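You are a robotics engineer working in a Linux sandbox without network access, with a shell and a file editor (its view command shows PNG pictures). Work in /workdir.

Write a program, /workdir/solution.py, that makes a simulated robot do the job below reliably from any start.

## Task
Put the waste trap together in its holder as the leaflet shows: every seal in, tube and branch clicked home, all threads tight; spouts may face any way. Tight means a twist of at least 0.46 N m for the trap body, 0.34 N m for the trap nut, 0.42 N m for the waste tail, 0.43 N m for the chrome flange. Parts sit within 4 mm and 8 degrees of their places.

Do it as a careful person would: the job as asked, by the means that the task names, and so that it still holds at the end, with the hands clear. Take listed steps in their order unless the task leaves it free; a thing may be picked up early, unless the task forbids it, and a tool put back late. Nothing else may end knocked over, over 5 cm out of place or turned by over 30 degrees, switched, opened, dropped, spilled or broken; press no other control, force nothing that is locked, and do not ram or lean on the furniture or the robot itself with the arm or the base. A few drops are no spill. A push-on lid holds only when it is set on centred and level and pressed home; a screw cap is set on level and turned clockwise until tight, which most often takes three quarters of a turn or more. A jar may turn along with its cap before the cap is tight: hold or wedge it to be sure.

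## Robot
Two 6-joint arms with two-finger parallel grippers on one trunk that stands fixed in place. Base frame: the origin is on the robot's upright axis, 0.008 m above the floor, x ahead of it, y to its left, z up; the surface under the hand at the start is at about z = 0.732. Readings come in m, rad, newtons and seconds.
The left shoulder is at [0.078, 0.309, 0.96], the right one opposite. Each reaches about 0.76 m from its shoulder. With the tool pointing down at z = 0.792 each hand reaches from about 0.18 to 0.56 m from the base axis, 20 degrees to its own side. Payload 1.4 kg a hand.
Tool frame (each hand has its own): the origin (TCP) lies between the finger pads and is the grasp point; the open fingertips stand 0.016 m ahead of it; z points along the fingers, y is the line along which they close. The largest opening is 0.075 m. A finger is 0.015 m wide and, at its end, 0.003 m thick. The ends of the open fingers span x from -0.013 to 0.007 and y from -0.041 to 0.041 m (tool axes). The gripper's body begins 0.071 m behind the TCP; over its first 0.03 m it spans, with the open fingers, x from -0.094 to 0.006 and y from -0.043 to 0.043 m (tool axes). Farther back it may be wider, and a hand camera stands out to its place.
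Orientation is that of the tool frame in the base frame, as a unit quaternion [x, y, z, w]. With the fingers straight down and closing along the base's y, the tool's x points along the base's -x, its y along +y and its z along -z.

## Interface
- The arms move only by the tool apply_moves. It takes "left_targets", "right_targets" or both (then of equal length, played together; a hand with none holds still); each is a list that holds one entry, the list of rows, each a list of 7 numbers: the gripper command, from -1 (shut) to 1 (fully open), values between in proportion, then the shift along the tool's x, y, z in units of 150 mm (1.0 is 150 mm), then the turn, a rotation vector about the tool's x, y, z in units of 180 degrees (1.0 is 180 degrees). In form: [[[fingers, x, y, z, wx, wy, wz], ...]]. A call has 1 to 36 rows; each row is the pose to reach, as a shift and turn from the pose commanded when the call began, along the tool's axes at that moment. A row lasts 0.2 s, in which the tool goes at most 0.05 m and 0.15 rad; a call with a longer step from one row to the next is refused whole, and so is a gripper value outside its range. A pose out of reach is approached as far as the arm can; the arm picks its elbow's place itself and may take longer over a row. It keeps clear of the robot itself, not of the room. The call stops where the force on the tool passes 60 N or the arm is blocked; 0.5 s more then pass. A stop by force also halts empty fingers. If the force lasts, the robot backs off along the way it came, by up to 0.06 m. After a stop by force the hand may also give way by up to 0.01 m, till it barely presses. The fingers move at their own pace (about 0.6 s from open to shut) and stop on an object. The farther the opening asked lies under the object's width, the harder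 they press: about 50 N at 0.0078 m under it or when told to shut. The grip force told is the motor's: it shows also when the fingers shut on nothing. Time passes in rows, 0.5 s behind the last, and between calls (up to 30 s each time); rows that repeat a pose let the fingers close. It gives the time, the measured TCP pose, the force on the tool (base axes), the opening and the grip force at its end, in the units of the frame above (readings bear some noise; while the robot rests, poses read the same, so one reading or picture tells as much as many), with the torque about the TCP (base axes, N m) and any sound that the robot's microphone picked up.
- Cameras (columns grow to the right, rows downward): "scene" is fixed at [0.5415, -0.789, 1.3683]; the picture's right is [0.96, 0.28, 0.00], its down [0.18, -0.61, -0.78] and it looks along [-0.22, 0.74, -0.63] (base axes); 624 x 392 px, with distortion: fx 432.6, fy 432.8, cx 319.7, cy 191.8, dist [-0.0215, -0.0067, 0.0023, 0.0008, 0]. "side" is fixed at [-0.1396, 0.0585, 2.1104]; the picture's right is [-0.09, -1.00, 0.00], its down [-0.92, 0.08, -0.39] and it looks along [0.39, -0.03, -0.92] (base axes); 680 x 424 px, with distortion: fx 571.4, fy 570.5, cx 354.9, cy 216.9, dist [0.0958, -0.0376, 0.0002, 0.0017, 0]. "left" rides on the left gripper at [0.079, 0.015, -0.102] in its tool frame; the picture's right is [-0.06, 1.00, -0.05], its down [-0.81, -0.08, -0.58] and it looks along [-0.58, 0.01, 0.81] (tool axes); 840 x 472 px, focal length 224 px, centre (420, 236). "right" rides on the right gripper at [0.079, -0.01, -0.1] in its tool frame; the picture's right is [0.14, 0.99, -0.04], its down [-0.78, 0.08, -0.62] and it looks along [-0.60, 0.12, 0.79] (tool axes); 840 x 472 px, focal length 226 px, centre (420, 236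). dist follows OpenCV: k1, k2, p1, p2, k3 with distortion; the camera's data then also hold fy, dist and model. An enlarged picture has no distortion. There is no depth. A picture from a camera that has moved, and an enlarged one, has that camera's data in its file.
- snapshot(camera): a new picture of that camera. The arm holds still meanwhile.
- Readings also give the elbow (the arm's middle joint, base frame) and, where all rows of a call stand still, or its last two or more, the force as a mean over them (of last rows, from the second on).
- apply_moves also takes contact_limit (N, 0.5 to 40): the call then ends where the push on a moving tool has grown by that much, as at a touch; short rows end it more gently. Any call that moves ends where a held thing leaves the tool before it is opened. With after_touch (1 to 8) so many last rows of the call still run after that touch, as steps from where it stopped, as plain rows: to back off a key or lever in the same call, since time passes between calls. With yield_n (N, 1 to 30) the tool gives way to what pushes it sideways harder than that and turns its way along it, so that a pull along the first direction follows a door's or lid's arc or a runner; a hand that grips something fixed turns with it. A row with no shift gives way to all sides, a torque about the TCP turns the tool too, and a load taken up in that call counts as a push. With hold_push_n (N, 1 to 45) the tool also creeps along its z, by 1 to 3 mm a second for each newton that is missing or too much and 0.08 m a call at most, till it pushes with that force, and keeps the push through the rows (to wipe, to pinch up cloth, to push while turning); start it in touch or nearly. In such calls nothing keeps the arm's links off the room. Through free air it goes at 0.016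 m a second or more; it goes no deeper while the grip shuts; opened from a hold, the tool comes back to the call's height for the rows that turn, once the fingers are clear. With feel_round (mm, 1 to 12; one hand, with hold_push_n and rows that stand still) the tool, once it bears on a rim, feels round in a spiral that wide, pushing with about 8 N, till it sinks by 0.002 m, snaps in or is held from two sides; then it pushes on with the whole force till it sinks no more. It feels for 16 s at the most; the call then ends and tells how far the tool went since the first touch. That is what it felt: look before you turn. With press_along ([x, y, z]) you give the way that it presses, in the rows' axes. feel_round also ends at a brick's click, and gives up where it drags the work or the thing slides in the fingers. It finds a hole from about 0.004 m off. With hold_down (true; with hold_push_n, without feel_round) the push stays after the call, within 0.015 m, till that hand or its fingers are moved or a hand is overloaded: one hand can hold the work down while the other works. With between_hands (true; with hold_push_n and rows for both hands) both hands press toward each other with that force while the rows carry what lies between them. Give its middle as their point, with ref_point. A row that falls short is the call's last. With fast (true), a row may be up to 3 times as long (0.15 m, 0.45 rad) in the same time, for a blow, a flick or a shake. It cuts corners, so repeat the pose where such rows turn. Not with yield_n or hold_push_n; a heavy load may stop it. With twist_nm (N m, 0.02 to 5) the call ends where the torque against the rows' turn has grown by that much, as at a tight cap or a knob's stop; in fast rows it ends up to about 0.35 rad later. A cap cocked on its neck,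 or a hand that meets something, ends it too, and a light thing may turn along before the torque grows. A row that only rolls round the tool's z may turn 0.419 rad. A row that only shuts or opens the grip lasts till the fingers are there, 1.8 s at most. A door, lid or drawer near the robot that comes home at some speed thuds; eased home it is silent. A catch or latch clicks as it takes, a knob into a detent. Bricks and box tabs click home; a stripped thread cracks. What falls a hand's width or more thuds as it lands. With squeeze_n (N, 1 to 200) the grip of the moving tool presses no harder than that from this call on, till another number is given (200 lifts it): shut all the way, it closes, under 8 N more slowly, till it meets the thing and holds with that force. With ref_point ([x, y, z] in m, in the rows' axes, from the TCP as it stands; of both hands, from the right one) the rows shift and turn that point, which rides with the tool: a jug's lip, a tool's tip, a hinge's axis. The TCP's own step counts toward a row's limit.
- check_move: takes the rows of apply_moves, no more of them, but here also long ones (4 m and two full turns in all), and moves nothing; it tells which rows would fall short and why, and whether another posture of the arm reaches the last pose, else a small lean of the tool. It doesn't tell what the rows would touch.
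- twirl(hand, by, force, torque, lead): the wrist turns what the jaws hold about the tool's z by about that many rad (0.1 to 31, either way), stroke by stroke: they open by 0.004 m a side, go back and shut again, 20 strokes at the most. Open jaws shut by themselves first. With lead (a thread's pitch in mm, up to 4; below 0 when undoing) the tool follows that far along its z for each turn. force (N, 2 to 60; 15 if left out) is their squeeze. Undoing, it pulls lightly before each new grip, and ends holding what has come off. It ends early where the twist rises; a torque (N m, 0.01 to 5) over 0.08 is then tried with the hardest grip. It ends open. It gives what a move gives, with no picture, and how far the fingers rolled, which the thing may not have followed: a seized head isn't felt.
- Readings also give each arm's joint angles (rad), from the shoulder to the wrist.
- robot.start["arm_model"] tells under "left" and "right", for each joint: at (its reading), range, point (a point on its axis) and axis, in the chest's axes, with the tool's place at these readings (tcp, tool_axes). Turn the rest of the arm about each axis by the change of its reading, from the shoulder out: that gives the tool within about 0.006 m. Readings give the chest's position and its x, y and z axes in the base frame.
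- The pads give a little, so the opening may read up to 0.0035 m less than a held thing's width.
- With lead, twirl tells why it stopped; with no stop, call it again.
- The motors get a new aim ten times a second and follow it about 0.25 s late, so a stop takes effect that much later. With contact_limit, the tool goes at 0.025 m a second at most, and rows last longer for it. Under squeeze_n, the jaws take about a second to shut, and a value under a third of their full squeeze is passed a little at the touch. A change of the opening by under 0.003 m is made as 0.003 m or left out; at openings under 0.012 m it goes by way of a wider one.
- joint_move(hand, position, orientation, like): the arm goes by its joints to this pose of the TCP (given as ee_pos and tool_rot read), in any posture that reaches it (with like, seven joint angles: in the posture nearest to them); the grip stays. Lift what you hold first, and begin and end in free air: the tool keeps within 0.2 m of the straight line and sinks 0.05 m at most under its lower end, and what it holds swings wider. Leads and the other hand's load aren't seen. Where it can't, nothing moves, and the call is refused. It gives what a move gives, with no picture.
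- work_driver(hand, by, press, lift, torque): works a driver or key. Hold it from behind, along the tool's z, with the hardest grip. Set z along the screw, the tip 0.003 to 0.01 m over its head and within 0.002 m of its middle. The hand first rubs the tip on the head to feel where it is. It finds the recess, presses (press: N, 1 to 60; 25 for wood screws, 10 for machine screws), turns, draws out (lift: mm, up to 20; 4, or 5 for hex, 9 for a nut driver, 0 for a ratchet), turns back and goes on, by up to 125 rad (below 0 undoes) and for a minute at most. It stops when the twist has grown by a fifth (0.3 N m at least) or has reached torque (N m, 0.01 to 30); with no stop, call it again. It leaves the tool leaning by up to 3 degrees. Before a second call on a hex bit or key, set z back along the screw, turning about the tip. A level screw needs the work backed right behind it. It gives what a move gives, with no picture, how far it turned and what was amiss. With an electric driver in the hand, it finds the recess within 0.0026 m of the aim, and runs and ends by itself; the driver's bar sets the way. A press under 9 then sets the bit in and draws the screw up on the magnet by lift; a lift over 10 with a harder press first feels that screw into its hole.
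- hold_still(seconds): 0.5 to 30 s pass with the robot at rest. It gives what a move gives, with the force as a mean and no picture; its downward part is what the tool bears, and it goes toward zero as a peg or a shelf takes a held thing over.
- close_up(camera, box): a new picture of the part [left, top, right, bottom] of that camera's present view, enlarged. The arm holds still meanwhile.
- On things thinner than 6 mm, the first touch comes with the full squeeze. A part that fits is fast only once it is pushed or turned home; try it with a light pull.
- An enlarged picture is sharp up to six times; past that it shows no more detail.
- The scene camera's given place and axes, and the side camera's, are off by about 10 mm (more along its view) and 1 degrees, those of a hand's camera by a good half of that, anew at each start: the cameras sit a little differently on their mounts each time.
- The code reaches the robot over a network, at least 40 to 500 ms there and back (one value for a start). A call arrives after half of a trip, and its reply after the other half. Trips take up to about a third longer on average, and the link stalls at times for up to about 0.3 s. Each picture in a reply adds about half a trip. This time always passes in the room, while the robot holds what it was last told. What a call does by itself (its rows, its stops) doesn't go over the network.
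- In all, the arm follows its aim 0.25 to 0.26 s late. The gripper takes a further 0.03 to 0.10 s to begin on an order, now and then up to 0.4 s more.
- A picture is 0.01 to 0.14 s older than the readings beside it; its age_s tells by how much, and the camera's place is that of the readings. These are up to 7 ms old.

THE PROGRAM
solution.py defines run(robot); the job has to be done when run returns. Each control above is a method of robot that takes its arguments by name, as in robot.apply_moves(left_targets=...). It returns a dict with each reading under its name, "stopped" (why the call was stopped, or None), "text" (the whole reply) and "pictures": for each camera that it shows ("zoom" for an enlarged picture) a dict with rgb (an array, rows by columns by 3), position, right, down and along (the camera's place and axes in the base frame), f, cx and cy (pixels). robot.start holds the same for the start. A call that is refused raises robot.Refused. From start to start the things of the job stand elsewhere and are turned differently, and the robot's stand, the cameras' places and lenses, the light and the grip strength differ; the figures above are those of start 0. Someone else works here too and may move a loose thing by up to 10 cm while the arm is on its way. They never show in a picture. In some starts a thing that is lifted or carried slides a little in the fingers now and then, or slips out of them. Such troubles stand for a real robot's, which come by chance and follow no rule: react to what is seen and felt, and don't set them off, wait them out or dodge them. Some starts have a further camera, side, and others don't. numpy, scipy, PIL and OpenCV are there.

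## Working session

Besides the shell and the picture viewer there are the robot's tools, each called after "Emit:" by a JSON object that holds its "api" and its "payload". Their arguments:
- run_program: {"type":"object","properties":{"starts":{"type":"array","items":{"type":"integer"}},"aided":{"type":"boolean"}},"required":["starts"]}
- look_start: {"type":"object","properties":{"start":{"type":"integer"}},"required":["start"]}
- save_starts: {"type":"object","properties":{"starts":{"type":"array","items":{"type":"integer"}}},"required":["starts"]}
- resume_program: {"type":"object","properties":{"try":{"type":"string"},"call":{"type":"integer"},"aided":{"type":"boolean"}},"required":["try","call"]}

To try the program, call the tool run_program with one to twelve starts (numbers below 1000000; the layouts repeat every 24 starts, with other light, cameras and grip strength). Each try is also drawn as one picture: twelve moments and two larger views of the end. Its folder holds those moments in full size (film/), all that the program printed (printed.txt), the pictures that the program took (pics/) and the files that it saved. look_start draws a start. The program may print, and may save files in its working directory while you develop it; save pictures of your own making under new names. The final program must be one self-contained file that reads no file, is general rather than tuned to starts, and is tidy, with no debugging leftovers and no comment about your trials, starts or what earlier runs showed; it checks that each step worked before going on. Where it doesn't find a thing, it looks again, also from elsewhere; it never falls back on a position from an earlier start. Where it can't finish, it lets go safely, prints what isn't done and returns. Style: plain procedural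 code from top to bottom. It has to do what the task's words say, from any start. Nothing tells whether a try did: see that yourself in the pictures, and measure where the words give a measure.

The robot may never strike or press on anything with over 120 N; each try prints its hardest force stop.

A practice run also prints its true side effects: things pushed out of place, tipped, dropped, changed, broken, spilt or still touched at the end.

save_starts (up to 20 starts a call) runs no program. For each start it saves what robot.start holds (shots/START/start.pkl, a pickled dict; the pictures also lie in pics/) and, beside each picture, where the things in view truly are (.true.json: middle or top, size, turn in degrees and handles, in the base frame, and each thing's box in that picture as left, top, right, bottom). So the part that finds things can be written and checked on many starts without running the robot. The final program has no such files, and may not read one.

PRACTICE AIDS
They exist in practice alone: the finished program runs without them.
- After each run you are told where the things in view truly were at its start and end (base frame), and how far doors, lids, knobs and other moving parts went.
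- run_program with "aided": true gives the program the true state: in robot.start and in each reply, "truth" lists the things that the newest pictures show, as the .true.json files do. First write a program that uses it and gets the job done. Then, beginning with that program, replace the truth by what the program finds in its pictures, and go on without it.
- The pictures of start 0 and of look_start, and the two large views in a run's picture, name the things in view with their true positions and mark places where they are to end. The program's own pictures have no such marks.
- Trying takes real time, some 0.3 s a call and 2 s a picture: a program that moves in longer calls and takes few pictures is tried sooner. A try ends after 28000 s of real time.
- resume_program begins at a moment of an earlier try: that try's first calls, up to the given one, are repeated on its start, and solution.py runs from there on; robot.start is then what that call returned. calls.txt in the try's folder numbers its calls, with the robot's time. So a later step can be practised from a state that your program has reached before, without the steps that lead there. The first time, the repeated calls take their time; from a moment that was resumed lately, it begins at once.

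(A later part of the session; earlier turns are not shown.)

```bash
cd /workdir && cat src/j_work.py src/z_main.py
```

```text
# ---------------------------------------------------------------- picking up and putting down

def nearby(part):
    return [other for name, other in world["parts"].items()
            if name != part["name"] and np.linalg.norm(other["foot"] - part["foot"]) < 0.13]


def held_part(hand):
    position, axes = true_pose(hand)
    return moved(world[hand]["load"], position, turn_vector(axes), np.zeros(3))


def as_load(hand, part):
    position, axes = true_pose(hand)
    return moved(part, -position, turn_vector(axes.T), position)


def grips(hand, load):
    """Whether the fingers stand as far apart as the part is wide."""
    return max(load["width"] - 5 * MM, 1 * MM) < reading(hand, "finger_gap") < load["width"] + 2.5 * MM


def check_hold(hand):
    load = world[hand]["load"]
    if load and world[hand]["gap"] == 0 and not grips(hand, load):
        if world["reply"]["stopped"] or reading(hand, "finger_gap") < 1.2 * MM:
            world["missing"].add(load["name"])
            let_go(hand, held_part(hand))
            raise RuntimeError(f"the {load['name']} slipped out of the fingers")


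def shown_in(view, points, others):
    """Which points are in the picture and hidden neither by the hand nor by the other parts."""
    sight = points + np.arange(1, 90, 1.5)[:, None, None] * MM * unit(view["place"] - points)
    shown = in_picture(view, points) & ~behind_hand(view, points)
    for other in others:
        shown &= ~inside_part(other, sight).any(0)
    return shown


def colour_share(part, view, others=()):
    """The share of a part, as far as it is not hidden, that shows its colour in a view."""
    points = points_within(part)
    points = points[shown_in(view, points, others)]
    return float(np.mean(colour_match(part["name"], [view], points) > 0.03)) if len(points) > 8 else 0.0


def ring_outline(part, view, others):
    """Points on a ring's outline in a view, and their directions; the edges' normals point away from the ring."""
    corners, (first, second) = section(part["name"]), across_axes(part["axis"])
    angles = np.arange(60)[:, None] * np.pi / 30
    out = np.cos(angles) * first + np.sin(angles) * second
    points, directions = part["foot"] + corners[:, :1, None] * out + corners[:, 1:, None] * part["axis"], np.cross(part["axis"], out)
    across = (project(view, points) * edge_normals(view, points.mean(0), directions)).sum(-1)
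    points = np.r_[points[across.argmax(0), range(60)], points[across.argmin(0), range(60)]]
    shown = shown_in(view, points, [part, *others])
    return points[shown], np.r_[directions, -directions][shown]


def colour_steps(view, pixels, normals, reach):
    """For each point, how many pixels along its normal the ring's colour ends, and how clearly."""
    width = 8
    steps = np.arange(-np.ceil(2 * reach) - width, np.ceil(2 * reach) + width) / 2 + 0.25
    match = cv2.remap(view["match"], np.float32(pixels[:, None] + steps[:, None] * normals[:, None]), None, cv2.INTER_LINEAR)
    means = np.lib.stride_tricks.sliding_window_view(match, width, axis=1).mean(-1)
    clear, places = np.maximum(means[:, :-width] - means[:, width:], 0), steps[width - 1:-width] + 0.25
    best = (clear * np.exp(-0.4 * (places / reach) ** 2)).argmax(1)
    return places[best], clear[range(len(best)), best] ** 2


def locate_ring(guesses, view, others):
    """Fit a ring to the outline of its colour, starting from each guess. Returns the best fit and the share of its outline found."""
    colours, found = cv2.GaussianBlur(view["rgb"], (0, 0), 0.8), []
    own, paper, board = (likeness(name, view, colours) for name in (guesses[0]["name"], "paper", "board"))
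    odds = (own / (paper + board + 0.11)) ** 2
    view["match"] = odds / (odds + 1)
    for part in guesses:
        for reaches in ((4, 2.5), (2.5, 1.5), (1, 0.6)):
            outline = ring_outline(part, view, others)
            part = moved(part, *fit_edges([(view, *outline)], middle_of(part), 4 * MM, 10 * DEG, reaches, colour_steps)[:2])
        (part,), edges = refine([part], [view], others, 1 * MM, 2 * DEG, reaches=(0.7, 0.5, 0.4))
        share = fit_edges([(view, *ring_outline(part, view, others))], middle_of(part), 1e-6, 1e-6, [0.7], colour_steps)[2]
        share *= len(outline[0]) / (len(outline[0]) + 15)
        found.append((share * (edges + 0.2), part, share))
    return max(found, key=lambda result: result[0])[1:]


def scattered(part, shift=3 * MM):
    """A part as it is, and a little shifted and tilted in many ways."""
    return [part] + [moved(part, shift * way, 8 * DEG * tilt) for way, tilt in np.random.default_rng(0).normal(size=(15, 2, 3))]


def locate_part(part, view, others, reach):
    """Fit a part's edges near where it is expected, tilted if need be. Returns the best fit and the share of its edges found."""
    share = 0.0
    for tilt in [0 * UP] + [angle * DEG * way for angle in (8, 16) for way in heading(np.arange(angle) * 2 * np.pi / angle)]:
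        rough = measure([moved(part, 0, tilt)], view, others, reach, reach, 4 * DEG)[0]
        (seen,), edges = refine(rough, [view], others, tilt_spread=4 * DEG)
        if edges >= 1.15 * share:
            best, share = seen, edges
        if share > 0.55:
            break
    return best, share


def see_part(hand, name):
    """Measure a loose part from near by."""
    part, others = world["parts"][name], nearby(world["parts"][name])
    view, share = look(hand, box_around(part, 0.016)), 0.0
    if not (name in RINGS and over_trap(part)):
        part, share = locate_part(part, view, others, 14 * MM)
    if name in RINGS and share < 0.55:
        part, share = max((part, share), locate_ring(scattered(part), view, others), key=lambda result: result[1])
    if share < 0.3 or (share < 0.65 and colour_share(part, view, others) < 0.5):
        doubt(name)
        raise RuntimeError(f"the {name} is not where it was")
    if name in RINGS and on_bar(part) and part["axis"][2] > np.cos(5 * DEG):
        world["bars"] = [part if bar["name"] == name and np.linalg.norm(bar["foot"] - part["foot"]) < 0.04 else bar for bar in world["bars"]]
    world["parts"][name] = part
    return part


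def step_at_top(tube, view):
    """From 0 to 1, how dark a line runs between the tube's end face and its flank, as at a step but not at a chamfer."""
    top, axis = top_of(tube), tube["axis"]
    sideways = unit(np.cross(axis, view["place"] - top))
    angles = np.arange(-66, 66, 1)[:, None, None] * DEG
    radii, depths = (np.interp(np.arange(33), [0, 8, 24, 32], knots)[:, None] * MM for knots in ([14.2, 15.1, 16, 16], [0, 0, 1.2, 3]))
    points = top + radii * (np.cos(angles) * np.cross(sideways, axis) + np.sin(angles) * sideways) - depths * axis
    shades = cv2.remap(np.float32(view["rgb"]).mean(-1), np.float32(project(view, points)), None, cv2.INTER_LINEAR)
    shades = shades.reshape(11, 12, 33).mean(1)
    brim = np.minimum(np.maximum.accumulate(shades, 1), np.maximum.accumulate(shades[:, ::-1], 1)[:, ::-1])
    return (brim - shades).max(1).mean() / (np.ptp(shades, axis=1).mean() + 10)


def orient_tube():
    """Look at the dip tube's ends from near by; the end with the step is its foot."""
    tube, steps = world["parts"]["dip tube"], [0.25, 0.25]
    for end in range(2):
        options = [(3.5, None, None)]
        for hand in HANDS:
            q, sight = viewpoints(hand, top_of(tube), 0.03, len(world["refuted"]))
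            slant = np.arccos(-unit(sight) @ tube["axis"]) / DEG
            lines = np.linspace([[top_of(tube)], [middle_of(tube)]] + 0.012 * UP, top_of(tube) - sight, 16)
            hidden = np.maximum(1 - room_distance(lines, ["dip tube"]).min((0, 1)) / 0.012, 0)
            cost = ((slant - 53) / 10) ** 2 + 200 * (np.linalg.norm(sight, axis=1) - 0.14) ** 2 + 3 * unit(sight)[:, 2] + 5 * hidden
            options += zip(cost, [hand] * len(q), q)
        _, hand, q = min(options, key=lambda option: option[0])
        if hand:
            take_turn(hand)
            travel(hand, q, rest=2)
            tube = see_part(hand, "dip tube")
            view = look(hand, box_around(tube, 6 * MM)[8:])
            seen = measure([tube], view, nearby(tube), 3 * MM, 3 * MM, 4 * DEG)[0]
            steps[end] = step_at_top(refine(seen, [view], nearby(tube), tilt_spread=4 * DEG)[0][0], view)
        tube = world["parts"]["dip tube"] = turned_over(tube)
    log('#%d ENDS' % DBG['n'], r1(steps, 1, 2))
    if steps[0] > steps[1]:
        world["parts"]["dip tube"] = turned_over(tube)


def see_load(hand, view, others=()):
    """Measure where the held part sits in the fingers."""
    held = held_part(hand)
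    if held["name"] in RINGS:
        held, share = locate_ring(scattered(held), view, others)
    else:
        slid, slid_share = locate_part(held, view, others, 8 * MM)
        (held,), share = refine([held], [view], others, tilt_spread=4 * DEG)
        held, share = (slid, slid_share) if slid_share > share + 0.05 else (held, share)
    if held["name"] == "basin stopper":  # the grip squashes it, so its size does not tell how far off it is
        sight = unit(middle_of(held) - view["place"])
        held = moved(held, ((middle_of(held_part(hand)) - middle_of(held)) @ sight) * sight)
    if share > 0.25:
        world[hand]["load"] = as_load(hand, held)


def note_miss(hand, load):
    """Remember a hold that failed. After a few of them the part is looked for anew."""
    world["missed"].append((hand, load["side"], load["lean"]))
    if len(world["missed"]) % 3 == 0:
        doubt(load["name"])


def hover_over(hand, load):
    """Bring the open fingers over a loose part, as it is seen from there. Returns its pose, the spin and the joint angles."""
    for looked in range(5):
        cost, pose, spin = best_grasp(hand, load, world["parts"][load["name"]], staying=looked > 0)
        if cost == np.inf:
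            break
        hover = joints_holding(hand, load, pose["foot"] + hover_height(pose) * UP, spin, pose["axis"])
        if looked and is_at(hand, hover, 16, 16) and np.abs(hover - true_joints(hand))[4:].max() < 18 * DEG:
            return pose, spin, hover
        travel(hand, hover, opening_for(load), rest=1)
        try:
            see_part(hand, load["name"])
        except RuntimeError:
            if len(world["refuted"]) > 1:  # the part may be hidden from here
                world["missed"].append((hand, load["side"], load["lean"]))
            raise
    note_miss(hand, load)
    raise RuntimeError(f"the {load['name']} cannot be gripped as planned")


def lift_off(hand, grasp, clear, hover):
    """Lift what was gripped. A ring that jams on its bar comes free when it is pushed the way the fingers point."""
    load = world[hand]["load"]
    for ahead in (3 * MM, 12 * MM):
        go(hand, [clear + fine_step(hand, clear, ahead * true_pose(hand)[1][:, 2] * [1, 1, 0]), hover], speed=0.5)
        if load["name"] not in RINGS or is_at(hand, hover, 25, 22):
            return
        go(hand, [clear, grasp], speed=0.5)
    let_go(hand, held_part(hand))
    note_miss(hand, load)
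    raise RuntimeError(f"the {load['name']} sticks fast")


def pick(hand, load):
    """Take a loose part into the given hold, and lift it unless it is already started on the trap."""
    name = load["name"]
    take_turn(hand)
    pose, spin, hover = hover_over(hand, load)
    off_bar = name in RINGS and not on_bar(pose)
    lowest = 2.5 * MM * (name not in RINGS) if is_lying(pose) else max(tips_under(load) - 0.5 * MM, 0) * off_bar
    path = [joints_holding(hand, load, pose["foot"] + (lowest + height) * UP, spin, pose["axis"])
            for height in (hover_height(pose) - 0.015, 0.008, 0.004, 0.002, 0)]
    go(hand, path[:-1], speed=0.4)
    settle(hand, path[-1], 1.8, 0.8 if is_soft(name) else 1.5, 6)
    if is_at(hand, path[-1], 4, 2 if name in RINGS else 3.5):
        command(hand, [], grip=0)
    if world[hand]["gap"] or not grips(hand, load):
        note_miss(hand, load)
        rise(hand, 0.03, grip=opening_for(load))
        raise RuntimeError(f"the grasp missed the {name}")
    axes = true_pose(hand)[1]
    world[hand]["load"] = dict(load, spout=world["parts"].pop(name)["spout"] @ axes, weight=WEIGHTS.get(name, 0),
                               foot=load["foot"] + (miss(hand, path[-1]) - lowest * UP) @ axes * [1, 0, 1])
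    if not is_started(pose):
        lift_off(hand, path[-1], path[1], hover)
        see_load(hand, look(hand, box_around(held_part(hand), 0.012)))


def let_go(hand, part):
    opening = opening_for(world[hand]["load"])
    world[hand]["load"], world["parts"][part["name"]] = None, part
    rise(hand, hover_height(part), grip=opening)


def free_spots(hand, name):
    """Places on the board with room for a part, the handiest first."""
    board = world["board"]
    spots = board["centre"] + np.reshape(np.mgrid[-0.13:0.11:0.02, -0.32:0.33:0.02, 0:1].T, (-1, 3)) @ board["axes"].T
    room = room_distance(spots + 0.01 * UP, [name]) - (SPOUTS[name][2] if name in SPOUTS else radius_of(name))
    worth = np.minimum(room, 0.035) - 0.5 * np.maximum(beyond_board(spots) + 0.09, 0)
    for user in (hand, nearest_hand(world["parts"]["trap cup"]["foot"])):
        worth -= 0.8 * (np.linalg.norm((spots - shoulder(user))[:, :2], axis=1) - 0.45) ** 2
    chosen = []
    for index in np.argsort(-worth):
        if room[index] > 0.008 and all(np.linalg.norm(spots[index] - spot) > 0.035 for spot in chosen):
            chosen.append(spots[index])
    return chosen[:10]


def best_place(hand, load):
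    """Cost, pose and spin of the best way to put a held part on the board: upright, else with its top toward the arm, else on its top."""
    name, options = load["name"], [(np.inf, None, 0.0)]
    spots, lying = free_spots(hand, name), max(TOPPLED.get(name, [90])[0], 80)
    ways = [(0, 0, 0)] + [(8 + abs(angle) / 15, lying, angle) for angle in (0, 40, -40, 80, -80, 130, -130, 180)] + [(30, 180, 0)]
    for extra, tilt, angle in ways:
        for rank, spot in enumerate(spots if min(option[0] for option in options) > extra else []):
            pose = toppled(name, spot, azimuth_of(shoulder(hand) - spot) + angle * DEG, tilt * DEG)
            cost, spin = best_spin(hand, load, pose, 0.03, carried=True)
            options.append((cost + extra + 0.05 * rank, pose, spin))
    return min(options, key=lambda option: option[0])


def put_down(hand):
    """Stand the held part on a free spot of the board, or lay it there."""
    cost, pose, spin = best_place(hand, world[hand]["load"])
    if cost == np.inf:
        raise RuntimeError(f"there is no place to put the {world[hand]['load']['name']} down")

    def at(height):
        return joints_holding(hand, world[hand]["load"], pose["foot"] + height * MM * UP, spin, pose["axis"])

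    travel(hand, at(30))
    see_load(hand, look(hand, box_around(held_part(hand), 0.012)))
    for height in range(8, -21, -4):
        go(hand, [at(height + 3), at(height + 1), at(height)], speed=0.3)
        if (held_part(hand)["foot"] - pose["foot"])[2] > (height + 4) * MM and reading(hand, "ft_force")[2] > 1:
            break
    go(hand, [true_joints(hand)])
    part = held_part(hand)
    let_go(hand, dict(pose, foot=part["foot"], spout=part["spout"]))


def plan_relay(part):
    """The cheapest way to bring a part to a handier place, standing if that can be: cost, hand and hold."""
    loads, best = ways_to_hold(part["name"], LEANS), (np.inf, None, None)
    if part["name"] in FOOT_GRIPS:
        loads = ([load for load in loads if part["name"] == "dip tube" or -56 * DEG < load["lean"] < 101 * DEG]
                 + [by_foot(load) for load in loads if not -124 * DEG < load["lean"] < 79 * DEG])
    if part["spout"].any() and all(best_grasp(hand, load, part)[0] > 12 for hand in HANDS for load in loads):
        loads += [by_spout(load) for load in loads]
    grasps = [(*best_grasp(hand, load, part), hand, load) for hand in HANDS for load in loads]
    for cost, pose, spin, hand, load in sorted(grasps, key=lambda grasp: grasp[0] + abs(grasp[4]["lean"])):
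        cost += 2 * max(abs(load["lean"]) / DEG - 45, 0) / 45
        if cost < best[0]:
            axes = arm_at(hand, joints_holding(hand, load, pose["foot"], spin, pose["axis"]))[1]
            cost += best_place(hand, dict(load, spout=part["spout"] @ axes))[0]
            best = min(best, (cost, hand, load), key=lambda option: option[0])
    return best


def fetch(name):
    """Take a part into a hold in which it can be fitted, if need be by way of a handier place. Returns the hand."""
    for _ in range(5):
        if name == "blue washer" and (len(world["missed"]) > 1 or not on_bar(world["parts"][name])):
            world["washer on bar"] = False
        cost, hand, load = plan_fitting(world["parts"][name])
        direct = cost < 4.5 or is_started(world["parts"][name])
        if not direct:
            relay = plan_relay(world["parts"][name])
            direct = cost < relay[0] + 2
            cost, hand, load = (cost, hand, load) if direct else relay
        if cost > 100:
            doubt(name)
            raise RuntimeError(f"the {name} is out of reach")
        pick(hand, load)
        if direct and not (is_soft(name) and tips_under(world[hand]["load"]) > 5 * MM):
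            return hand
        put_down(hand)
    raise RuntimeError(f"the {name} did not come into a useful hold")


def run(robot):
    wake(robot)
    try:
        survey()
        for name in SEATS:
            fit(name)
        print("The trap is put together.")
    except (RuntimeError, robot.Refused) as trouble:
        print(f"Stopped: {trouble}. Not done: {', '.join(name for name in SEATS if name not in world['fitted'])}.")
    if "parts" in world:
        try:
            free_hands()
            for hand in HANDS:
                park(hand)
        except (RuntimeError, robot.Refused) as trouble:
            print(f"The hands are not clear: {trouble}.")
```

```bash
cd /workdir && sed -n 108,175p src/k_fit.py
```

```text
    return facing_spin(hand) + (np.arctan2(-closing[0], closing[1]) - facing_spin(hand) + np.pi) % (2 * np.pi) - np.pi


def spin_range(hand, load):
    """The spins between which a hand can turn a part on its seat."""
    spins = facing_spin(hand) + np.arange(-90, 91, 5) * DEG
    q = joints_holding(hand, load, seated(load["name"], 3 * MM)["foot"], spins)
    free = (joint_room(q) > 0.16) & (q[:, 2] > 0.75) & (clearance(hand, q, FULL_GAP, None, [load["name"], *world["fitted"]]) > 6 * MM)
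    runs, count = ndimage.label(free)
    spins = spins[runs == 1 + np.bincount(runs)[1:].argmax()] if count else spins[18:19]
    return spins[0], spins[-1]


def fitting_spin(hand, load, spare=0.0):
    """Cost and spin of the best way to hold a part from over the trap down to its seat, with some reach to spare."""
    name, turns = load["name"], np.arange(-60, 61, 6) * DEG
    feet = np.linspace(seated(name)["foot"], rim_for(name) + 0.04 * UP, 3)[:, None]
    q = joints_holding(hand, load, feet, facing_spin(hand) + turns)
    stretched = joints_holding(hand, load, feet + spare * heading(facing_spin(hand)), facing_spin(hand) + turns)
    cost = np.where(joint_room(stretched) > 0, strain(hand, q, opening_for(load), None, (name, *world["fitted"])), np.inf).max(0)
    best = (np.minimum(cost, 1000) + 4 * turns ** 2).argmin()
    return cost[best] + 4 * turns[best] ** 2, facing_spin(hand) + turns[best]


def plan_fitting(part):
    """The best way to carry a part from where it stands onto the trap: cost beyond that of the best hold, hand and hold."""
    name, options, least = part["name"], [(np.inf, None, None)], 100.0
    for hand in HANDS:
        for load in ways_to_hold(name, LEANS[(LEANS >= 0) & (LEANS <= 60)]) if part["axis"][2] > 0.7 else []:
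            cost = fitting_spin(hand, load, 8 * MM)[0] + (load["lean"] / (30 * DEG) - 0.5) ** 2
            if name in (*CLICKS, "basin stopper"):
                cost += max(load["lean"] / DEG - 30, 0) / 4
            if name in TIGHT and cost < np.inf:
                cost += (50 * DEG / (np.ptp(spin_range(hand, load)) + 0.01)) ** 2
            least = min(least, cost)
            options.append((cost + best_grasp(hand, load, part)[0] if cost < np.inf else cost, hand, load))
    cost, hand, load = min(options, key=lambda option: option[0])
    return cost - least, hand, load


def over_rim(hand, spin, low, offset, height, tilt=0.0):
    """Joint angles that hold the load's mouth over the rim, tilted down to the side low and shifted that way, in mm."""
    load = world[hand]["load"]
    axis = unit(stack_axis() + np.tan(tilt) * low)
    mouth = rim_for(load["name"]) + MM * (offset * low + height * stack_axis())
    return joints_holding(hand, load, mouth - MOUTHS.get(load["name"], 0) * axis, spin, axis)


def line_up(hand, goal, sideways=1.5, upward=3.0):
    """Bring the load to a goal over the trap, looking until the picture agrees. False if it stays far off."""
    for _ in range(3):
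        settle(hand, goal(), 0.8 * sideways, 0.8 * upward)
        see_joint(hand)
        if is_at(hand, goal(), sideways, upward):
            break
    return is_at(hand, goal(), 6, 9)


# ---------------------------------------------------------------- setting a part on

def press_down(hand, depth, hardest):
    """Lower the load to a depth (mm) under the rim, twisting a little and pressing harder while it sticks.

    As long as it rides on the rim, it is also steered back toward the axis.
    """
    spin, height, push, steer = spin_of(hand), off_rim(held_part(hand))[1], 0.0, np.zeros(3)
    for step in range(20):
        if height < 1.5 - depth or push > hardest or clicked():
```

```bash
cd /workdir && cat src/a_kin.py src/b_arm.py src/d_shape.py
```

```text
import cv2
import numpy as np
from scipy import ndimage
from scipy.optimize import linear_sum_assignment
from scipy.spatial.transform import Rotation

MM = 0.001
DEG = np.pi / 180
UP = np.array([0.0, 0.0, 1.0])
HANDS = ("left", "right")
SIDE = {"left": 1, "right": -1}
FULL_GAP = 0.075
PINCH = np.array([0.0, 0.0, 0.008])  # the spot between the pads through which a held part's axis runs

# Arm: swing, shoulder, elbow, wrist pitch, wrist yaw, roll (the same signs for both arms).
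UPPER_ARM, FOREARM, ELBOW_KINK = 0.264, 0.2522, 0.2402
WRIST_LINK, HAND_LINK, HAND_OFFSET = 0.074, 0.1664, 0.044
JOINT_LOW = np.array([-2.0, -1.536, 0.45, -1.536, -1.536, -2.059])
JOINT_HIGH = np.array([2.0, 2.059, 3.054, 1.536, 1.536, 2.059])

# What the program knows: the robot, its last reply, the hands, the board and the parts.
world = {}


# ---------------------------------------------------------------- geometry

def unit(v):
    return v / np.maximum(np.linalg.norm(v, axis=-1, keepdims=True), 1e-12)


def turn(vector):
    return Rotation.from_rotvec(vector).as_matrix()


def turn_vector(matrix):
    return Rotation.from_matrix(matrix).as_rotvec()


def heading(angle):
    return np.stack([np.cos(angle), np.sin(angle), 0.0 * angle], -1)


def azimuth_of(vector):
    return np.arctan2(vector[..., 1], vector[..., 0])


def tool_axes(azimuth, lean):
    """Tool axes with a level closing line; the fingers lean from straight down toward the azimuth."""
    azimuth, lean = np.broadcast_arrays(np.asarray(azimuth, float), np.asarray(lean, float))
    ahead, cos, sin = heading(azimuth), np.cos(lean)[..., None], np.sin(lean)[..., None]
    return np.stack([-cos * ahead - sin * UP, heading(azimuth + np.pi / 2), sin * ahead - cos * UP], -1)


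def shoulder(hand):
    return np.array([0.06, 0.3 * SIDE[hand], 0.96])


def arm_at(hand, q):
    """Tool position, tool axes, and the shoulder, elbow, wrist and hand joints' places."""
    swing, lift, bend, pitch, yaw, roll = np.moveaxis(np.asarray(q, float), -1, 0)
    out, across = heading(swing), heading(swing + np.pi / 2)

    def direction(angle):
        return np.sin(angle)[..., None] * out + np.cos(angle)[..., None] * UP

    root = shoulder(hand) + 0.02 * out
    elbow = root + UPPER_ARM * direction(lift)
    wrist = elbow + FOREARM * direction(lift + bend - ELBOW_KINK)
    link, level_x = direction(lift + bend + pitch), direction(lift + bend + pitch + np.pi / 2)
    knuckle = wrist + WRIST_LINK * link
    z = np.cos(yaw)[..., None] * link + np.sin(yaw)[..., None] * across
    x = np.cos(roll)[..., None] * level_x + np.sin(roll)[..., None] * np.cross(z, level_x)
    axes = np.stack([x, np.cross(z, x), z], -1)
    return knuckle + HAND_LINK * z + HAND_OFFSET * x, axes, np.stack([root, elbow, wrist, knuckle], -2)


def joints_for(hand, position, axes):
    x, z = axes[..., 0], axes[..., 2]
    knuckle = position - HAND_LINK * z - HAND_OFFSET * x - shoulder(hand)
    swing = azimuth_of(knuckle)
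    out, across = heading(swing), heading(swing + np.pi / 2)
    yaw = np.arcsin(np.clip((z * across).sum(-1), -1, 1))
    link = np.arctan2((z * out).sum(-1), z[..., 2])
    link = np.where(link < -np.pi / 4, link + 2 * np.pi, link)
    far = (knuckle * out).sum(-1) - 0.02 - WRIST_LINK * np.sin(link)
    high = knuckle[..., 2] - WRIST_LINK * np.cos(link)
    bend = np.arccos(np.clip((far ** 2 + high ** 2 - UPPER_ARM ** 2 - FOREARM ** 2) / (2 * UPPER_ARM * FOREARM), -1, 1))
    lift = np.arctan2(far, high) - np.arctan2(FOREARM * np.sin(bend), UPPER_ARM + FOREARM * np.cos(bend))
    level_x = np.cos(link)[..., None] * out - np.sin(link)[..., None] * UP
    roll = np.arctan2((x * np.cross(z, level_x)).sum(-1), (x * level_x).sum(-1))
    return np.stack([swing, lift, bend + ELBOW_KINK, link - lift - bend - ELBOW_KINK, yaw, roll], -1)


def joint_room(q):
    """How far, in rad, the joint that is nearest to an end of its range is from it."""
    return np.minimum(q - JOINT_LOW, JOINT_HIGH - q).min(-1)


# ---------------------------------------------------------------- readings and motion

JOINT_STIFFNESS = np.array([80.0, 80.0, 80.0, 10.0, 10.0, 10.0])  # N m per rad by which the command leads a joint
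JOINT_LAG = np.array([0.22, 0.78, 0.66, 0.44, 0.4, 0.42]) * DEG  # how far friction holds a joint back
JOINT_DROOP = np.array([0, 0.18, 0.2, 0, 0, 0]) * DEG
JOINT_PLAY = np.array([0.17, 0, 0, 0, 0, 0]) * DEG  # how far a link that gravity does not load trails its motor
JOINT_SAG = (0.5, 1.9, 2.1)  # degrees per metre of lever, for shoulder, elbow and wrist
FINE_JOINTS = [1, 3, 4]  # the joints that take small steps well
WIND_UP = 0.05  # the gears give by this share of the command's lead


def call(control, **arguments):
    reply = getattr(world["robot"], control)(**arguments)
    if "time_s" in reply:
        world["reply"] = reply
    sounds = "".join(line for line in reply["text"].splitlines() if line.startswith("heard"))
    world.update(heard=world["heard"] + sounds, popped=world["popped"] or "pop" in sounds)
    return reply


def clicked():
    return "snap" in world["heard"] or "click" in world["heard"]


def reading(hand, name):
    return np.array(world["reply"][f"{hand}_{name}"], float)


def read_joints(hand):
    return joints_for(hand, reading(hand, "ee_pos"), Rotation.from_quat(reading(hand, "tool_rot")).as_matrix())


def trailing(hand):
    """How far the links are behind their motors."""
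    return world[hand]["play"] + WIND_UP * (world[hand]["aim"] - read_joints(hand))


def joint_errors(hand, q, fit):
    """What the true joint angles have beyond the motors' readings: zero offsets and sag."""
    _, axes, (root, elbow, wrist, knuckle) = arm_at(hand, q)
    out, weight = heading(q[0]), knuckle + 0.06 * axes[:, 2]
    levers = np.array([0.0, (0.6 * elbow + 0.6 * wrist + weight - 2.2 * root) @ out,
                       (0.5 * wrist + weight - 1.5 * elbow) @ out, (weight - wrist) @ out, 0.0, 0.0])
    return DEG * (fit[:6] + levers * np.array([0.0, *fit[12:15], 0.0, 0.0]))


def true_joints(hand):
    q = read_joints(hand) - trailing(hand)
    return q + joint_errors(hand, q, world[hand]["fit"])


def true_pose(hand):
    return arm_at(hand, true_joints(hand))[:2]


def motor_joints(hand, q):
    fit = world[hand]["fit"]
    return q - joint_errors(hand, q - joint_errors(hand, q, fit), fit)


def command(hand, waypoints, gap=None, grip=None, speed=1.0, rest=0, **options):
    """Lead the commanded joints through the waypoints, and return why the motion was stopped, if it was.

    The fingers go to the opening grip before the arm moves, or to the opening gap on the way.
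    """
    state = world[hand]
    state["gap"] = next(opening for opening in (grip, gap, state["gap"]) if opening is not None)
    line = [state["aim"]] * (1 if grip is None else 2)
    for q in waypoints:
        q = np.clip(q + max(JOINT_LOW[2] - q[2], 0) * np.array([0, -0.5, 1, -0.5, 0, 0]), JOINT_LOW, JOINT_HIGH)
        positions, axes, _ = arm_at(hand, np.linspace(line[-1], q, 9))
        shift = np.linalg.norm(np.diff(positions, axis=0), axis=1).max()
        swing = np.linalg.norm(turn_vector(axes[1:] @ axes[:-1].transpose(0, 2, 1)), axis=1).max()
        steps = max(1, int(np.ceil(8 * max(shift / 0.045, swing / 0.14) / speed)))
        line += list(np.linspace(line[-1], q, steps + 1)[1:])
    line = line[1:] + [line[-1]] * rest
    for first in range(0, len(line), 36):
        chunk = np.array(line[first:first + 36])
        origin, frame, _ = arm_at(hand, state["aim"])
        positions, axes, _ = arm_at(hand, chunk)
        rows = np.c_[np.full(len(chunk), 2 * state["gap"] / FULL_GAP - 1), (positions - origin) @ frame / 0.15,
                     turn_vector(frame.T @ axes) / np.pi]
        reply = call("apply_moves", **{f"{hand}_targets": [rows.tolist()]}, **options)
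        for aim in chunk:
            lead = state["lead"] + aim - state["aim"]
            state.update(aim=aim, lead=np.clip(lead, -JOINT_LAG, JOINT_LAG))
            state["play"] = np.clip(state["play"] + lead - state["lead"], -JOINT_PLAY, JOINT_PLAY)
        for each in HANDS if reply["stopped"] else ():
            world[each].update(aim=read_joints(each), lead=0.0, stopped=True)
        check_hold(hand)
        if reply["stopped"] or "leant on" in reply["text"]:
            return reply["stopped"] or "the arm leant on something"
    return None


def renew_command(hand):
    """After a stop the commanded pose is only roughly known. In free air, set it to the pose that is read."""
    q = read_joints(hand)
    try:
        call("joint_move", hand=hand, position=reading(hand, "ee_pos").tolist(), orientation=reading(hand, "tool_rot").tolist(),
             like=reading(hand, "joint angles").tolist())
    except world["robot"].Refused:
        return
    world[hand].update(aim=q, lead=0.0, stopped=False)


def work_point(hand, q):
    """Where the held part's foot is, or else the spot between the fingertips."""
    position, axes, _ = arm_at(hand, q)
    return position + axes @ (world[hand]["load"]["foot"] if world[hand]["load"] else PINCH)


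def jacobian(hand, q):
    """How the work point moves with each joint."""
    return (work_point(hand, q + 1e-5 * np.eye(6)) - work_point(hand, q)).T / 1e-5


def fine_step(hand, q, shift, joints=FINE_JOINTS):
    """The turns of some joints that shift the work point; two joints see to the level part of the shift only."""
    step = np.zeros(6)
    step[joints] = np.linalg.lstsq(jacobian(hand, q)[:len(joints), joints], shift[:len(joints)], rcond=0.1)[0]
    return step


def without_jerks(hand, waypoints):
    """Swing and elbow jerk when they are asked for a small step: leave such steps to shoulder and wrist."""
    path, now = np.array(waypoints), true_joints(hand)
    for joint in np.eye(6)[[0, 2]]:
        spared = (path - now) * joint
        other = path - spared + [fine_step(hand, q, jacobian(hand, q) @ step) for q, step in zip(path, spared)]
        askew = np.linalg.norm(arm_at(hand, other)[1][..., 2] - arm_at(hand, path)[1][..., 2], axis=1).max()
        if askew < 1.5 * DEG and np.abs(work_point(hand, other) - work_point(hand, path)).max() < 0.5 * MM:
            path = other
    return path


def effort(hand, q, push, twist):
    """The lead with which the joints press down with a push (N) and turn clockwise with a twist (N m).

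    The push is aimed a little outward, because the arm draws back as the work gives.
    """
    upright = turn_vector(arm_at(hand, q + 1e-5 * np.eye(6))[1] @ arm_at(hand, q)[1].T)[:, 2] / 1e-5
    force = 0.05 * max(push - 10, 0) * heading(q[0]) - push * UP
    return (force @ jacobian(hand, q) - twist * upright) / JOINT_STIFFNESS


def droop(hand, q):
    """How far the joints come to rest beyond their command, under their own weight and that of what the hand carries."""
    return JOINT_DROOP + effort(hand, q, (world[hand]["load"] or {}).get("weight", 0), 0)


def go(hand, waypoints, push=0.0, twist=0.0, **options):
    """Move through true joint angles, leading each joint by what its friction holds back."""
    path, last = [], read_joints(hand) - trailing(hand)
    way = np.clip((world[hand]["aim"] - last + droop(hand, last)) / (JOINT_LAG + JOINT_PLAY), -1, 1)
    for q, force, torque, _ in zip(without_jerks(hand, waypoints), *np.broadcast_arrays(push, twist, range(len(waypoints)))):
        motors = motor_joints(hand, q)
        way, last = np.clip(way + (motors - last) / (0.12 * DEG), -1, 1), motors
        path.append(motors + (JOINT_LAG + JOINT_PLAY) * way - droop(hand, q) + effort(hand, q, force, torque))
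    return command(hand, path, **options)


def miss(hand, q):
    """The way from the work point to where the true joint angles q would have it."""
    return work_point(hand, q) - work_point(hand, true_joints(hand))


def is_at(hand, q, sideways, upward):
    way = miss(hand, q)
    return np.hypot(*way[:2]) < sideways * MM and abs(way[2]) < upward * MM


def settle(hand, q, sideways=1.2, upward=1.6, tries=4):
    """Correct the command until the work point is within so many millimetres of where the joint angles q have it."""
    if not is_at(hand, q, 7, 9):
        go(hand, [q], speed=0.3)
    for _ in range(tries):
        if is_at(hand, q, sideways, upward):
            break
        joints = FINE_JOINTS[1:] if is_at(hand, q, np.inf, upward) else FINE_JOINTS
        step = np.clip(fine_step(hand, true_joints(hand), miss(hand, q), joints), -1.5 * DEG, 1.5 * DEG)
        lead = world[hand]["aim"] - read_joints(hand) + droop(hand, q)
        slack = np.clip(JOINT_LAG - lead * np.sign(step), 0, None) * np.sign(step)
        start = world[hand]["aim"] + slack * np.clip(np.abs(step) / (0.12 * DEG), 0, 1)
        if command(hand, [start + share * step for share in (0.4, 0.9)]):
            break


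def rise(hand, height, **options):
    position, axes = true_pose(hand)
    for _ in range(3):
        start = true_pose(hand)[0]
        if not go(hand, [joints_for(hand, start + share * (position + height * UP - start), axes)
                         for share in (0.15, 0.5, 0.85, 1)], **options):
            break


def wake(robot):
    world.clear()
    world.update(robot=robot, reply=robot.start, heard="", popped=False, tipped=False, fitted=["trap cup"], missing=set(),
                 missed=[], refuted=[], spouts={})
    world["washer on bar"] = True
    for hand in HANDS:
        model, picture = robot.start["arm_model"][hand], robot.start["pictures"][hand]
        axes = Rotation.from_matrix(np.transpose(model["tool_axes"])).as_matrix()
        position = np.add(model["tcp"], robot.start["chest position"])
        world[hand] = dict(aim=read_joints(hand), lead=0.0, play=0.0, gap=FULL_GAP, load=None, stopped=False,
                           fit=np.r_[np.zeros(12), JOINT_SAG], lens=picture,
                           mount=(axes.T @ (picture["position"] - position), axes.T @ told_axes(picture)))


# ---------------------------------------------------------------- cameras

def told_axes(picture):
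    return Rotation.from_matrix(np.transpose([picture["right"], picture["down"], picture["along"]])).as_matrix()


def camera_on(hand, q, fit):
    """Place and axes of a hand's camera at true joint angles."""
    position, axes, _ = arm_at(hand, q)
    place, frame = world[hand]["mount"]
    axes = axes @ turn(fit[9:12] * DEG)
    return position + axes @ (place + fit[6:9] * MM), axes @ frame


def locate_camera(view, fit=None):
    hand, q = view["hand"], view["motors"]
    fit = world[hand]["fit"] if fit is None else fit
    view["q"] = q + joint_errors(hand, q, fit)
    view["place"], view["axes"] = camera_on(hand, view["q"], fit)
    return view


def project(view, points):
    """Array coordinates (column, row) of points in a view."""
    seen = (points - view["place"]) @ view["axes"]
    return view["f"] * seen[..., :2] / np.maximum(seen[..., 2:], 1e-6) + view["centre"]


def rays(view, pixels):
    flat = (np.asarray(pixels, float) - view["centre"]) / view["f"]
    return unit(np.concatenate([flat, np.ones_like(flat[..., :1])], -1)) @ view["axes"].T


def look(hand, around=None):
    """A picture of the hand's camera, enlarged on the points given."""
    if around is None:
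        picture = call("snapshot", camera=hand)["pictures"][hand]
    else:
        lens = world[hand]["lens"]
        size = np.array(lens["rgb"].shape[1::-1])
        wide = locate_camera(dict(hand=hand, motors=read_joints(hand), f=lens["f"], centre=size / 2))
        pixels = np.clip(project(wide, np.reshape(around, (-1, 3))), 0, size)
        half = size / 2 * np.clip((np.ptp(pixels, axis=0) / size).max(), 1 / 6, 0.95)
        middle = np.clip((pixels.min(0) + pixels.max(0)) / 2, half, size - half)
        box = [int(round(v)) for v in (*(middle - half), *(middle + half))]
        picture = call("close_up", camera=hand, box=box)["pictures"]["zoom"]
    place, frame = world[hand]["mount"]
    axes = told_axes(picture) @ frame.T
    return locate_camera(dict(hand=hand, rgb=picture["rgb"], f=picture["f"], gap=float(reading(hand, "finger_gap")),
                              centre=np.array([picture["cx"], picture["cy"]]) - 0.5,
                              motors=joints_for(hand, picture["position"] - axes @ place, axes) - trailing(hand)))


# ---------------------------------------------------------------- the parts

def ring(inner, outer, height):
    return [(inner, 0), (outer, 0), (outer, height), (inner, height)]


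# Half sections of the parts, (radius, height) in mm.
SECTIONS = {
    "trap cup": [(0, 18), (29.5, 18), (29.5, 36.2), (25.1, 36.2), (25.1, 51), (24.05, 52), (21.5, 52), (21.5, 19), (0, 19)],
    "black cup seal": ring(26.2, 29.5, 4),
    "trap body": [(26.2, 0), (29.5, 0), (29.5, 14), (27.5, 14), (27.5, 45), (22.5, 50), (20.55, 50), (20.55, 64), (19.45, 65),
                  (17.45, 65), (16.4, 64), (16.4, 30)],
    "dip tube": [(13.05, 0), (15, 0), (16, 1), (16, 69), (15, 70), (13.05, 70)],
    "red pipe seal": ring(17, 20, 5),
    "yellow slip ring": ring(17, 20, 4),
    "trap nut": [(21.7, 0), (25.5, 0), (25.5, 22), (23.5, 24), (16.55, 24), (16.55, 20.8), (21.7, 20.8)],
    "hose branch": [(16.6, 0), (20.5, 0), (20.5, 37), (25.5, 37), (25.5, 40), (20.6, 40), (20.6, 54.8), (19.45, 56), (14.4, 56),
                    (14.4, 20)],
    "blue washer": ring(21.65, 25.5, 4),
    "waste tail": [(21.7, 0), (25.5, 0), (25.5, 18), (19.5, 18), (19.5, 41), (18.5, 42), (17.45, 42), (16.4, 41), (16.4, 14),
                   (21.7, 14)],
    "overflow collar": ring(20.3, 25.5, 20),
    "orange sink seal": ring(20.55, 27, 6),
    "chrome flange": [(12.85, 0), (15.4, 0), (15.4, 20), (29, 20), (29, 26.5), (27.4, 28), (16, 28), (12.85, 24.9)],
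    "basin stopper": [(0, 0), (11.4, 0), (11.4, 9.8), (19, 9.8), (19, 12.8), (16.5, 14.9), (7.5, 14.9), (7.5, 25.9),
                      (5.9, 27.5), (0, 27.5)],
}

# Spouts: height of the centre line, radius, reach from the part's axis.
SPOUTS = {"trap body": (30 * MM, 14 * MM, 52 * MM), "hose branch": (20 * MM, 10 * MM, 48 * MM),
          "overflow collar": (10 * MM, 7.5 * MM, 45 * MM)}
# The tilts, in degrees, at which parts come to rest when they topple, where that is not flat on their sides.
TOPPLED = {"chrome flange": (56, 90), "basin stopper": (52, 131), "waste tail": (90, 104), "hose branch": (82,)}
WEIGHTS = {"chrome flange": 1.1}  # in N, where a part is heavy enough to draw the arm down
# The thin rings are laid out on wooden bars.
RINGS = ("black cup seal", "red pipe seal", "yellow slip ring", "blue washer", "orange sink seal")
BAR_HEIGHT = 8 * MM
# Tints (see tint) and their spreads; the parts not listed are white.
WHITE = (0, -0.03, 5.3), (0.15, 0.18, 0.55)
GREY = (0, 0, 4.9), (0.15, 0.18, 0.42)
TINTS = {"black cup seal": ((-0.1, -0.16, 3.7), (0.36, 0.3, 0.55)), "basin stopper": ((-0.02, -0.06, 3.7), (0.36, 0.3, 0.55)),
         "dip tube": GREY, "overflow collar": GREY,
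         "chrome flange": ((0, -0.05, 5.1), (0.22, 0.28, 0.9)), "red pipe seal": ((1.0, -0.3, 4.3), (0.33, 0.6, 0.6)),
         "orange sink seal": ((0.5, -0.9, 5.05), (0.17, 0.7, 0.5)), "yellow slip ring": ((0.06, -0.8, 5.35), (0.13, 0.45, 0.5)),
         "blue washer": ((-0.65, 0.5, 4.8), (0.4, 0.25, 0.6)), "paper": ((0, -0.05, 5.45), (0.15, 0.18, 0.35)),
         "board": ((-0.7, -0.4, 4.6), (0.25, 0.3, 0.7))}
BOARD_HALF, BOARD_STEP, BOARD_COLOUR = np.array([0.1725, 0.38]), 10 * MM, np.array([70, 120, 85])
# In the leaflet's order: the part over or into whose rim each one goes, and how far under that rim its foot ends, in mm.
SEATS = {"black cup seal": ("trap cup", 16), "trap body": ("trap cup", 12.5), "dip tube": ("trap body", 26.5),
         "red pipe seal": ("dip tube", 43.5), "yellow slip ring": ("dip tube", 38.5), "trap nut": ("dip tube", 54),
         "hose branch": ("dip tube", 16), "blue washer": ("hose branch", 15.5), "waste tail": ("hose branch", 12),
         "overflow collar": ("waste tail", 23.7), "orange sink seal": ("waste tail", 3.7), "chrome flange": ("waste tail", 17.5),
         "basin stopper": ("chrome flange", 10)}
# The radius, in mm, at which each part meets that rim.
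BORES = {"black cup seal": 26.2, "trap body": 26.2, "dip tube": 16, "red pipe seal": 17, "yellow slip ring": 17, "trap nut": 16.5,
         "hose branch": 16.6, "blue washer": 21.6, "waste tail": 21.6, "overflow collar": 20.3, "orange sink seal": 20.6,
         "chrome flange": 15.4, "basin stopper": 11.4}
GOES_INSIDE = ("dip tube", "chrome flange", "basin stopper")
CLICKS = ("dip tube", "hose branch")
TIGHT = {"trap body": 0.46, "trap nut": 0.34, "waste tail": 0.42, "chrome flange": 0.43}
THREAD_LENGTH, THREAD_TURN = 6.5 * MM, 910 * DEG
MOUTHS = {"trap nut": 20.8 * MM}  # height of the edge that meets the rim, where this is not the foot
```

```bash
cd /workdir && sed -n 166,186p src/k_fit.py && cat dev/u28.py && python3 dev/u28.py red yellow 041 043 045 046 | tail -50
```

```text
# ---------------------------------------------------------------- setting a part on

def press_down(hand, depth, hardest):
    """Lower the load to a depth (mm) under the rim, twisting a little and pressing harder while it sticks.

    As long as it rides on the rim, it is also steered back toward the axis.
    """
    spin, height, push, steer = spin_of(hand), off_rim(held_part(hand))[1], 0.0, np.zeros(3)
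    for step in range(20):
        if height < 1.5 - depth or push > hardest or clicked():
            break
        aim = max(height - 7, -depth - 1)
        go(hand, [over_rim(hand, spin + 3 * DEG * (-1) ** step, steer, 1, (height + aim) / 2), over_rim(hand, spin, steer, 1, aim)], push)
        height = off_rim(held_part(hand))[1]
        log('    press aim %.1f at %.1f aside %.1f push %.1f' % (aim, height, off_rim(held_part(hand))[0], push), r1(reading(hand, 'ft_force')), rel(world[hand]['load']['name']), r1(steer[:2]))
        push = max(0.0, push + 0.27 * (height - aim))
        steer = np.clip(steer + miss(hand, over_rim(hand, spin, UP, 0, height)) / MM, -7, 7) * (height > -2)
    if push > 2:
        go(hand, [over_rim(hand, spin, UP, 0, height)] * 2, [push / 2, 0])


import sys,re,glob
seal,nxt=sys.argv[1:3]; R=[]
for f in sorted(f for r in sys.argv[3:] for f in glob.glob(f'/workdir/runs/{r}_start*/log.txt')):
    L=open(f).read().split('\n'); o=[];n=0;on=False;lean=''
    for l in L:
        if 'PICK '+seal in l: lean=l.split('lean')[1].split('t')[0]
        if 'on trap '+seal in l and not on: o.append(re.sub(r'\.0([],])',r'\1',l.split('seal')[1]).replace('ct0','').replace('-1000.0','-'))
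        if 'PICK '+nxt in l: on=True
        if on and 'started?' in l: n+=1
        if 'RESULT '+nxt in l: break
    if o and n: R.append((n,f.split('/')[-2].replace('_start',':'),'n%d'%len(o),lean,o[-1]))
for r in sorted(R): print(*r)
1 041:10 n1  35 1   [0.5, -5] 14 0.53 oh 0.6 T [1, 0, -4] t13 
1 041:21 n1  30 1   [1.3, -4.7] 14 0.8 oh 1.5 T [1, 0, -4] t13 
1 041:32 n1  15 -1   [0.8, -4.7] 11 0.66 oh - T [0, 0, -4] t11 
1 043:116 n1  25 1   [0.4, -6] 12 0.7 oh - T [1, 0, -5] t12 
1 043:29 n1  35 1   [0.4, -5.9] 9 0.67 oh - T [0, 0, -5] t8 
1 043:56 n1  15 -1   [0.8, -4.1] 12 0.64 oh 1.1 T [1, -1, -3] t12 
1 043:80 n1  15 -1   [0.3, -7.1] 12 0.58 oh - T [1, -1, -6] t12 
1 043:91 n1  45 -1   [0.5, -3.6] 8 0.72 oh - T [0, 0, -3] t8 
1 045:120 n1  30 1   [0.3, -6.1] 13 0.64 oh - T [0, 0, -5] t13 
1 045:122 n1  30 1   [0.5, -4.3] 7 0.73 oh - T [-1, 0, -3] t7 
1 045:129 n1  50 1   [0.3, -5.1] 13 0.67 oh - T [0, 1, -5] t13 
1 045:131 n1  40 1   [0.4, -4] 9 0.69 oh - T [0, 1, -3] t9 
1 045:135 n1  30 1   [0.4, -1.3] 13 0.8 oh 0.3 T [0, 1, -0] t12 
1 045:136 n1  20 1   [0.3, -3.2] 14 0.65 oh 0.3 T [1, 0, -2] t14 
1 046:128 n1  20 -1   [0.9, -1.1] 12 0.56 oh 1.2 T [0, -2, -0] t12 
1 046:137 n1  52 1   [0.8, 1.3] 13 0.81 oh 0.6 T [0, 0, 2] t13 
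1 046:141 n1  30 1   [0.8, -5] 11 0.73 oh - T [0, 0, -4] t11 
1 046:143 n1  35 1   [0.2, -5.6] 11 0.7 oh - T [-1, 0, -4] t11 
2 041:25 n1  50 1   [0.4, -1.6] 12 0.71 oh 0.3 T [0, 1, -1] t12 
2 041:37 n1  45 -1   [0.9, -1.4] 13 0.81 oh 0.8 T [1, -1, -1] t13 
2 041:44 n1  25 1   [0.1, -5.8] 18 0.58 oh 0.9 T [0, 1, -6] t18 
2 043:67 n1  45 -1   [0.2, -1.9] 11 0.73 oh 0.3 T [-1, 0, -1] t11 
2 043:68 n2  25 -1   [1.7, -3.9] 15 0.72 oh 2.3 T [0, -2, -3] t14 
2 043:87 n1  35 -1   [0.3, -6.4] 15 0.75 oh - T [0, 0, -6] t15 
2 043:89 n1  40 -1   [0.7, -4.7] 15 0.75 oh 1.2 T [-2, -1, -4] t15 
2 045:124 n1  30 1   [0.7, -1.7] 10 0.8 oh 0.6 T [1, 0, -1] t10 
2 046:138 n1  20 -1   [1.1, -1.6] 11 0.59 oh 1.4 T [0, -1, -1] t10 
2 046:140 n1  25 1   [0.9, -5.3] 13 0.72 oh - T [0, 0, -4] t13 
3 041:18 n1  20 -1   [0.9, -3.3] 9 0.58 oh 1.1 T [0, -1, -3] t9 
3 041:43 n1  45 -1   [0.4, -1] 12 0.73 oh 0.4 T [-1, 0, -0] t12 
3 041:6 n1  30 1   [0.5, -4.7] 15 0.69 oh 0.8 T [0, 1, -3] t15 
3 045:132 n1  25 1   [1, -5] 18 0.51 oh 1.8 T [0, 2, -4] t19 
3 046:127 n1  25 1   [0.9, -0.2] 12 0.78 oh 0.9 T [1, 0, -0] t12 
4 041:23 n2  40 -1   [0.5, -6.6] 24 0.63 oh 1.7 T [-1, -1, -6] t24 
4 041:27 n1  40 1   [0.2, -3.1] 7 0.76 oh 0.4 T [0, 0, -2] t7 
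4 043:75 n1  40 1   [0.2, -4.5] 15 0.79 oh 0.7 T [0, 1, -4] t16 
4 045:121 n1  50 1   [0.9, -2.4] 13 0.7 oh 1.3 T [1, -1, -2] t12 
4 045:134 n1  25 -1   [0.9, -3.2] 11 0.58 oh 1.2 T [-1, -2, -2] t11 
4 046:123 n1  40 1   [1.1, -4.1] 12 0.76 oh 0.3 T [0, 0, -3] t12 
5 043:77 n1  35 1   [1.5, -5.3] 14 0.71 oh - T [1, 0, -4] t14 
5 045:133 n1  45 -1   [0.6, -4.3] 14 0.66 oh 0.6 T [0, -1, -4] t14 
5 045:74 n1  30 1   [1.7, -3] 12 0.57 oh 2.0 T [1, 2, -2] t11 
5 046:126 n1  30 1   [0.7, -5.5] 17 0.7 oh 0.8 T [-1, 1, -4] t18 
5 046:130 n1  35 1   [1.3, -1.6] 12 0.83 oh 1.7 T [0, 2, -0] t12 
6 041:33 n1  45 -1   [1.4, -1.4] 14 0.77 oh 1.8 T [-1, -1, -1] t14 
6 046:139 n1  40 -1   [1.4, -3.3] 11 0.78 oh 1.7 T [1, -2, -2] t11 
9 046:142 n1  25 1   [0.6, -5] 20 0.56 oh 1.6 T [0, 2, -4] t20 
```

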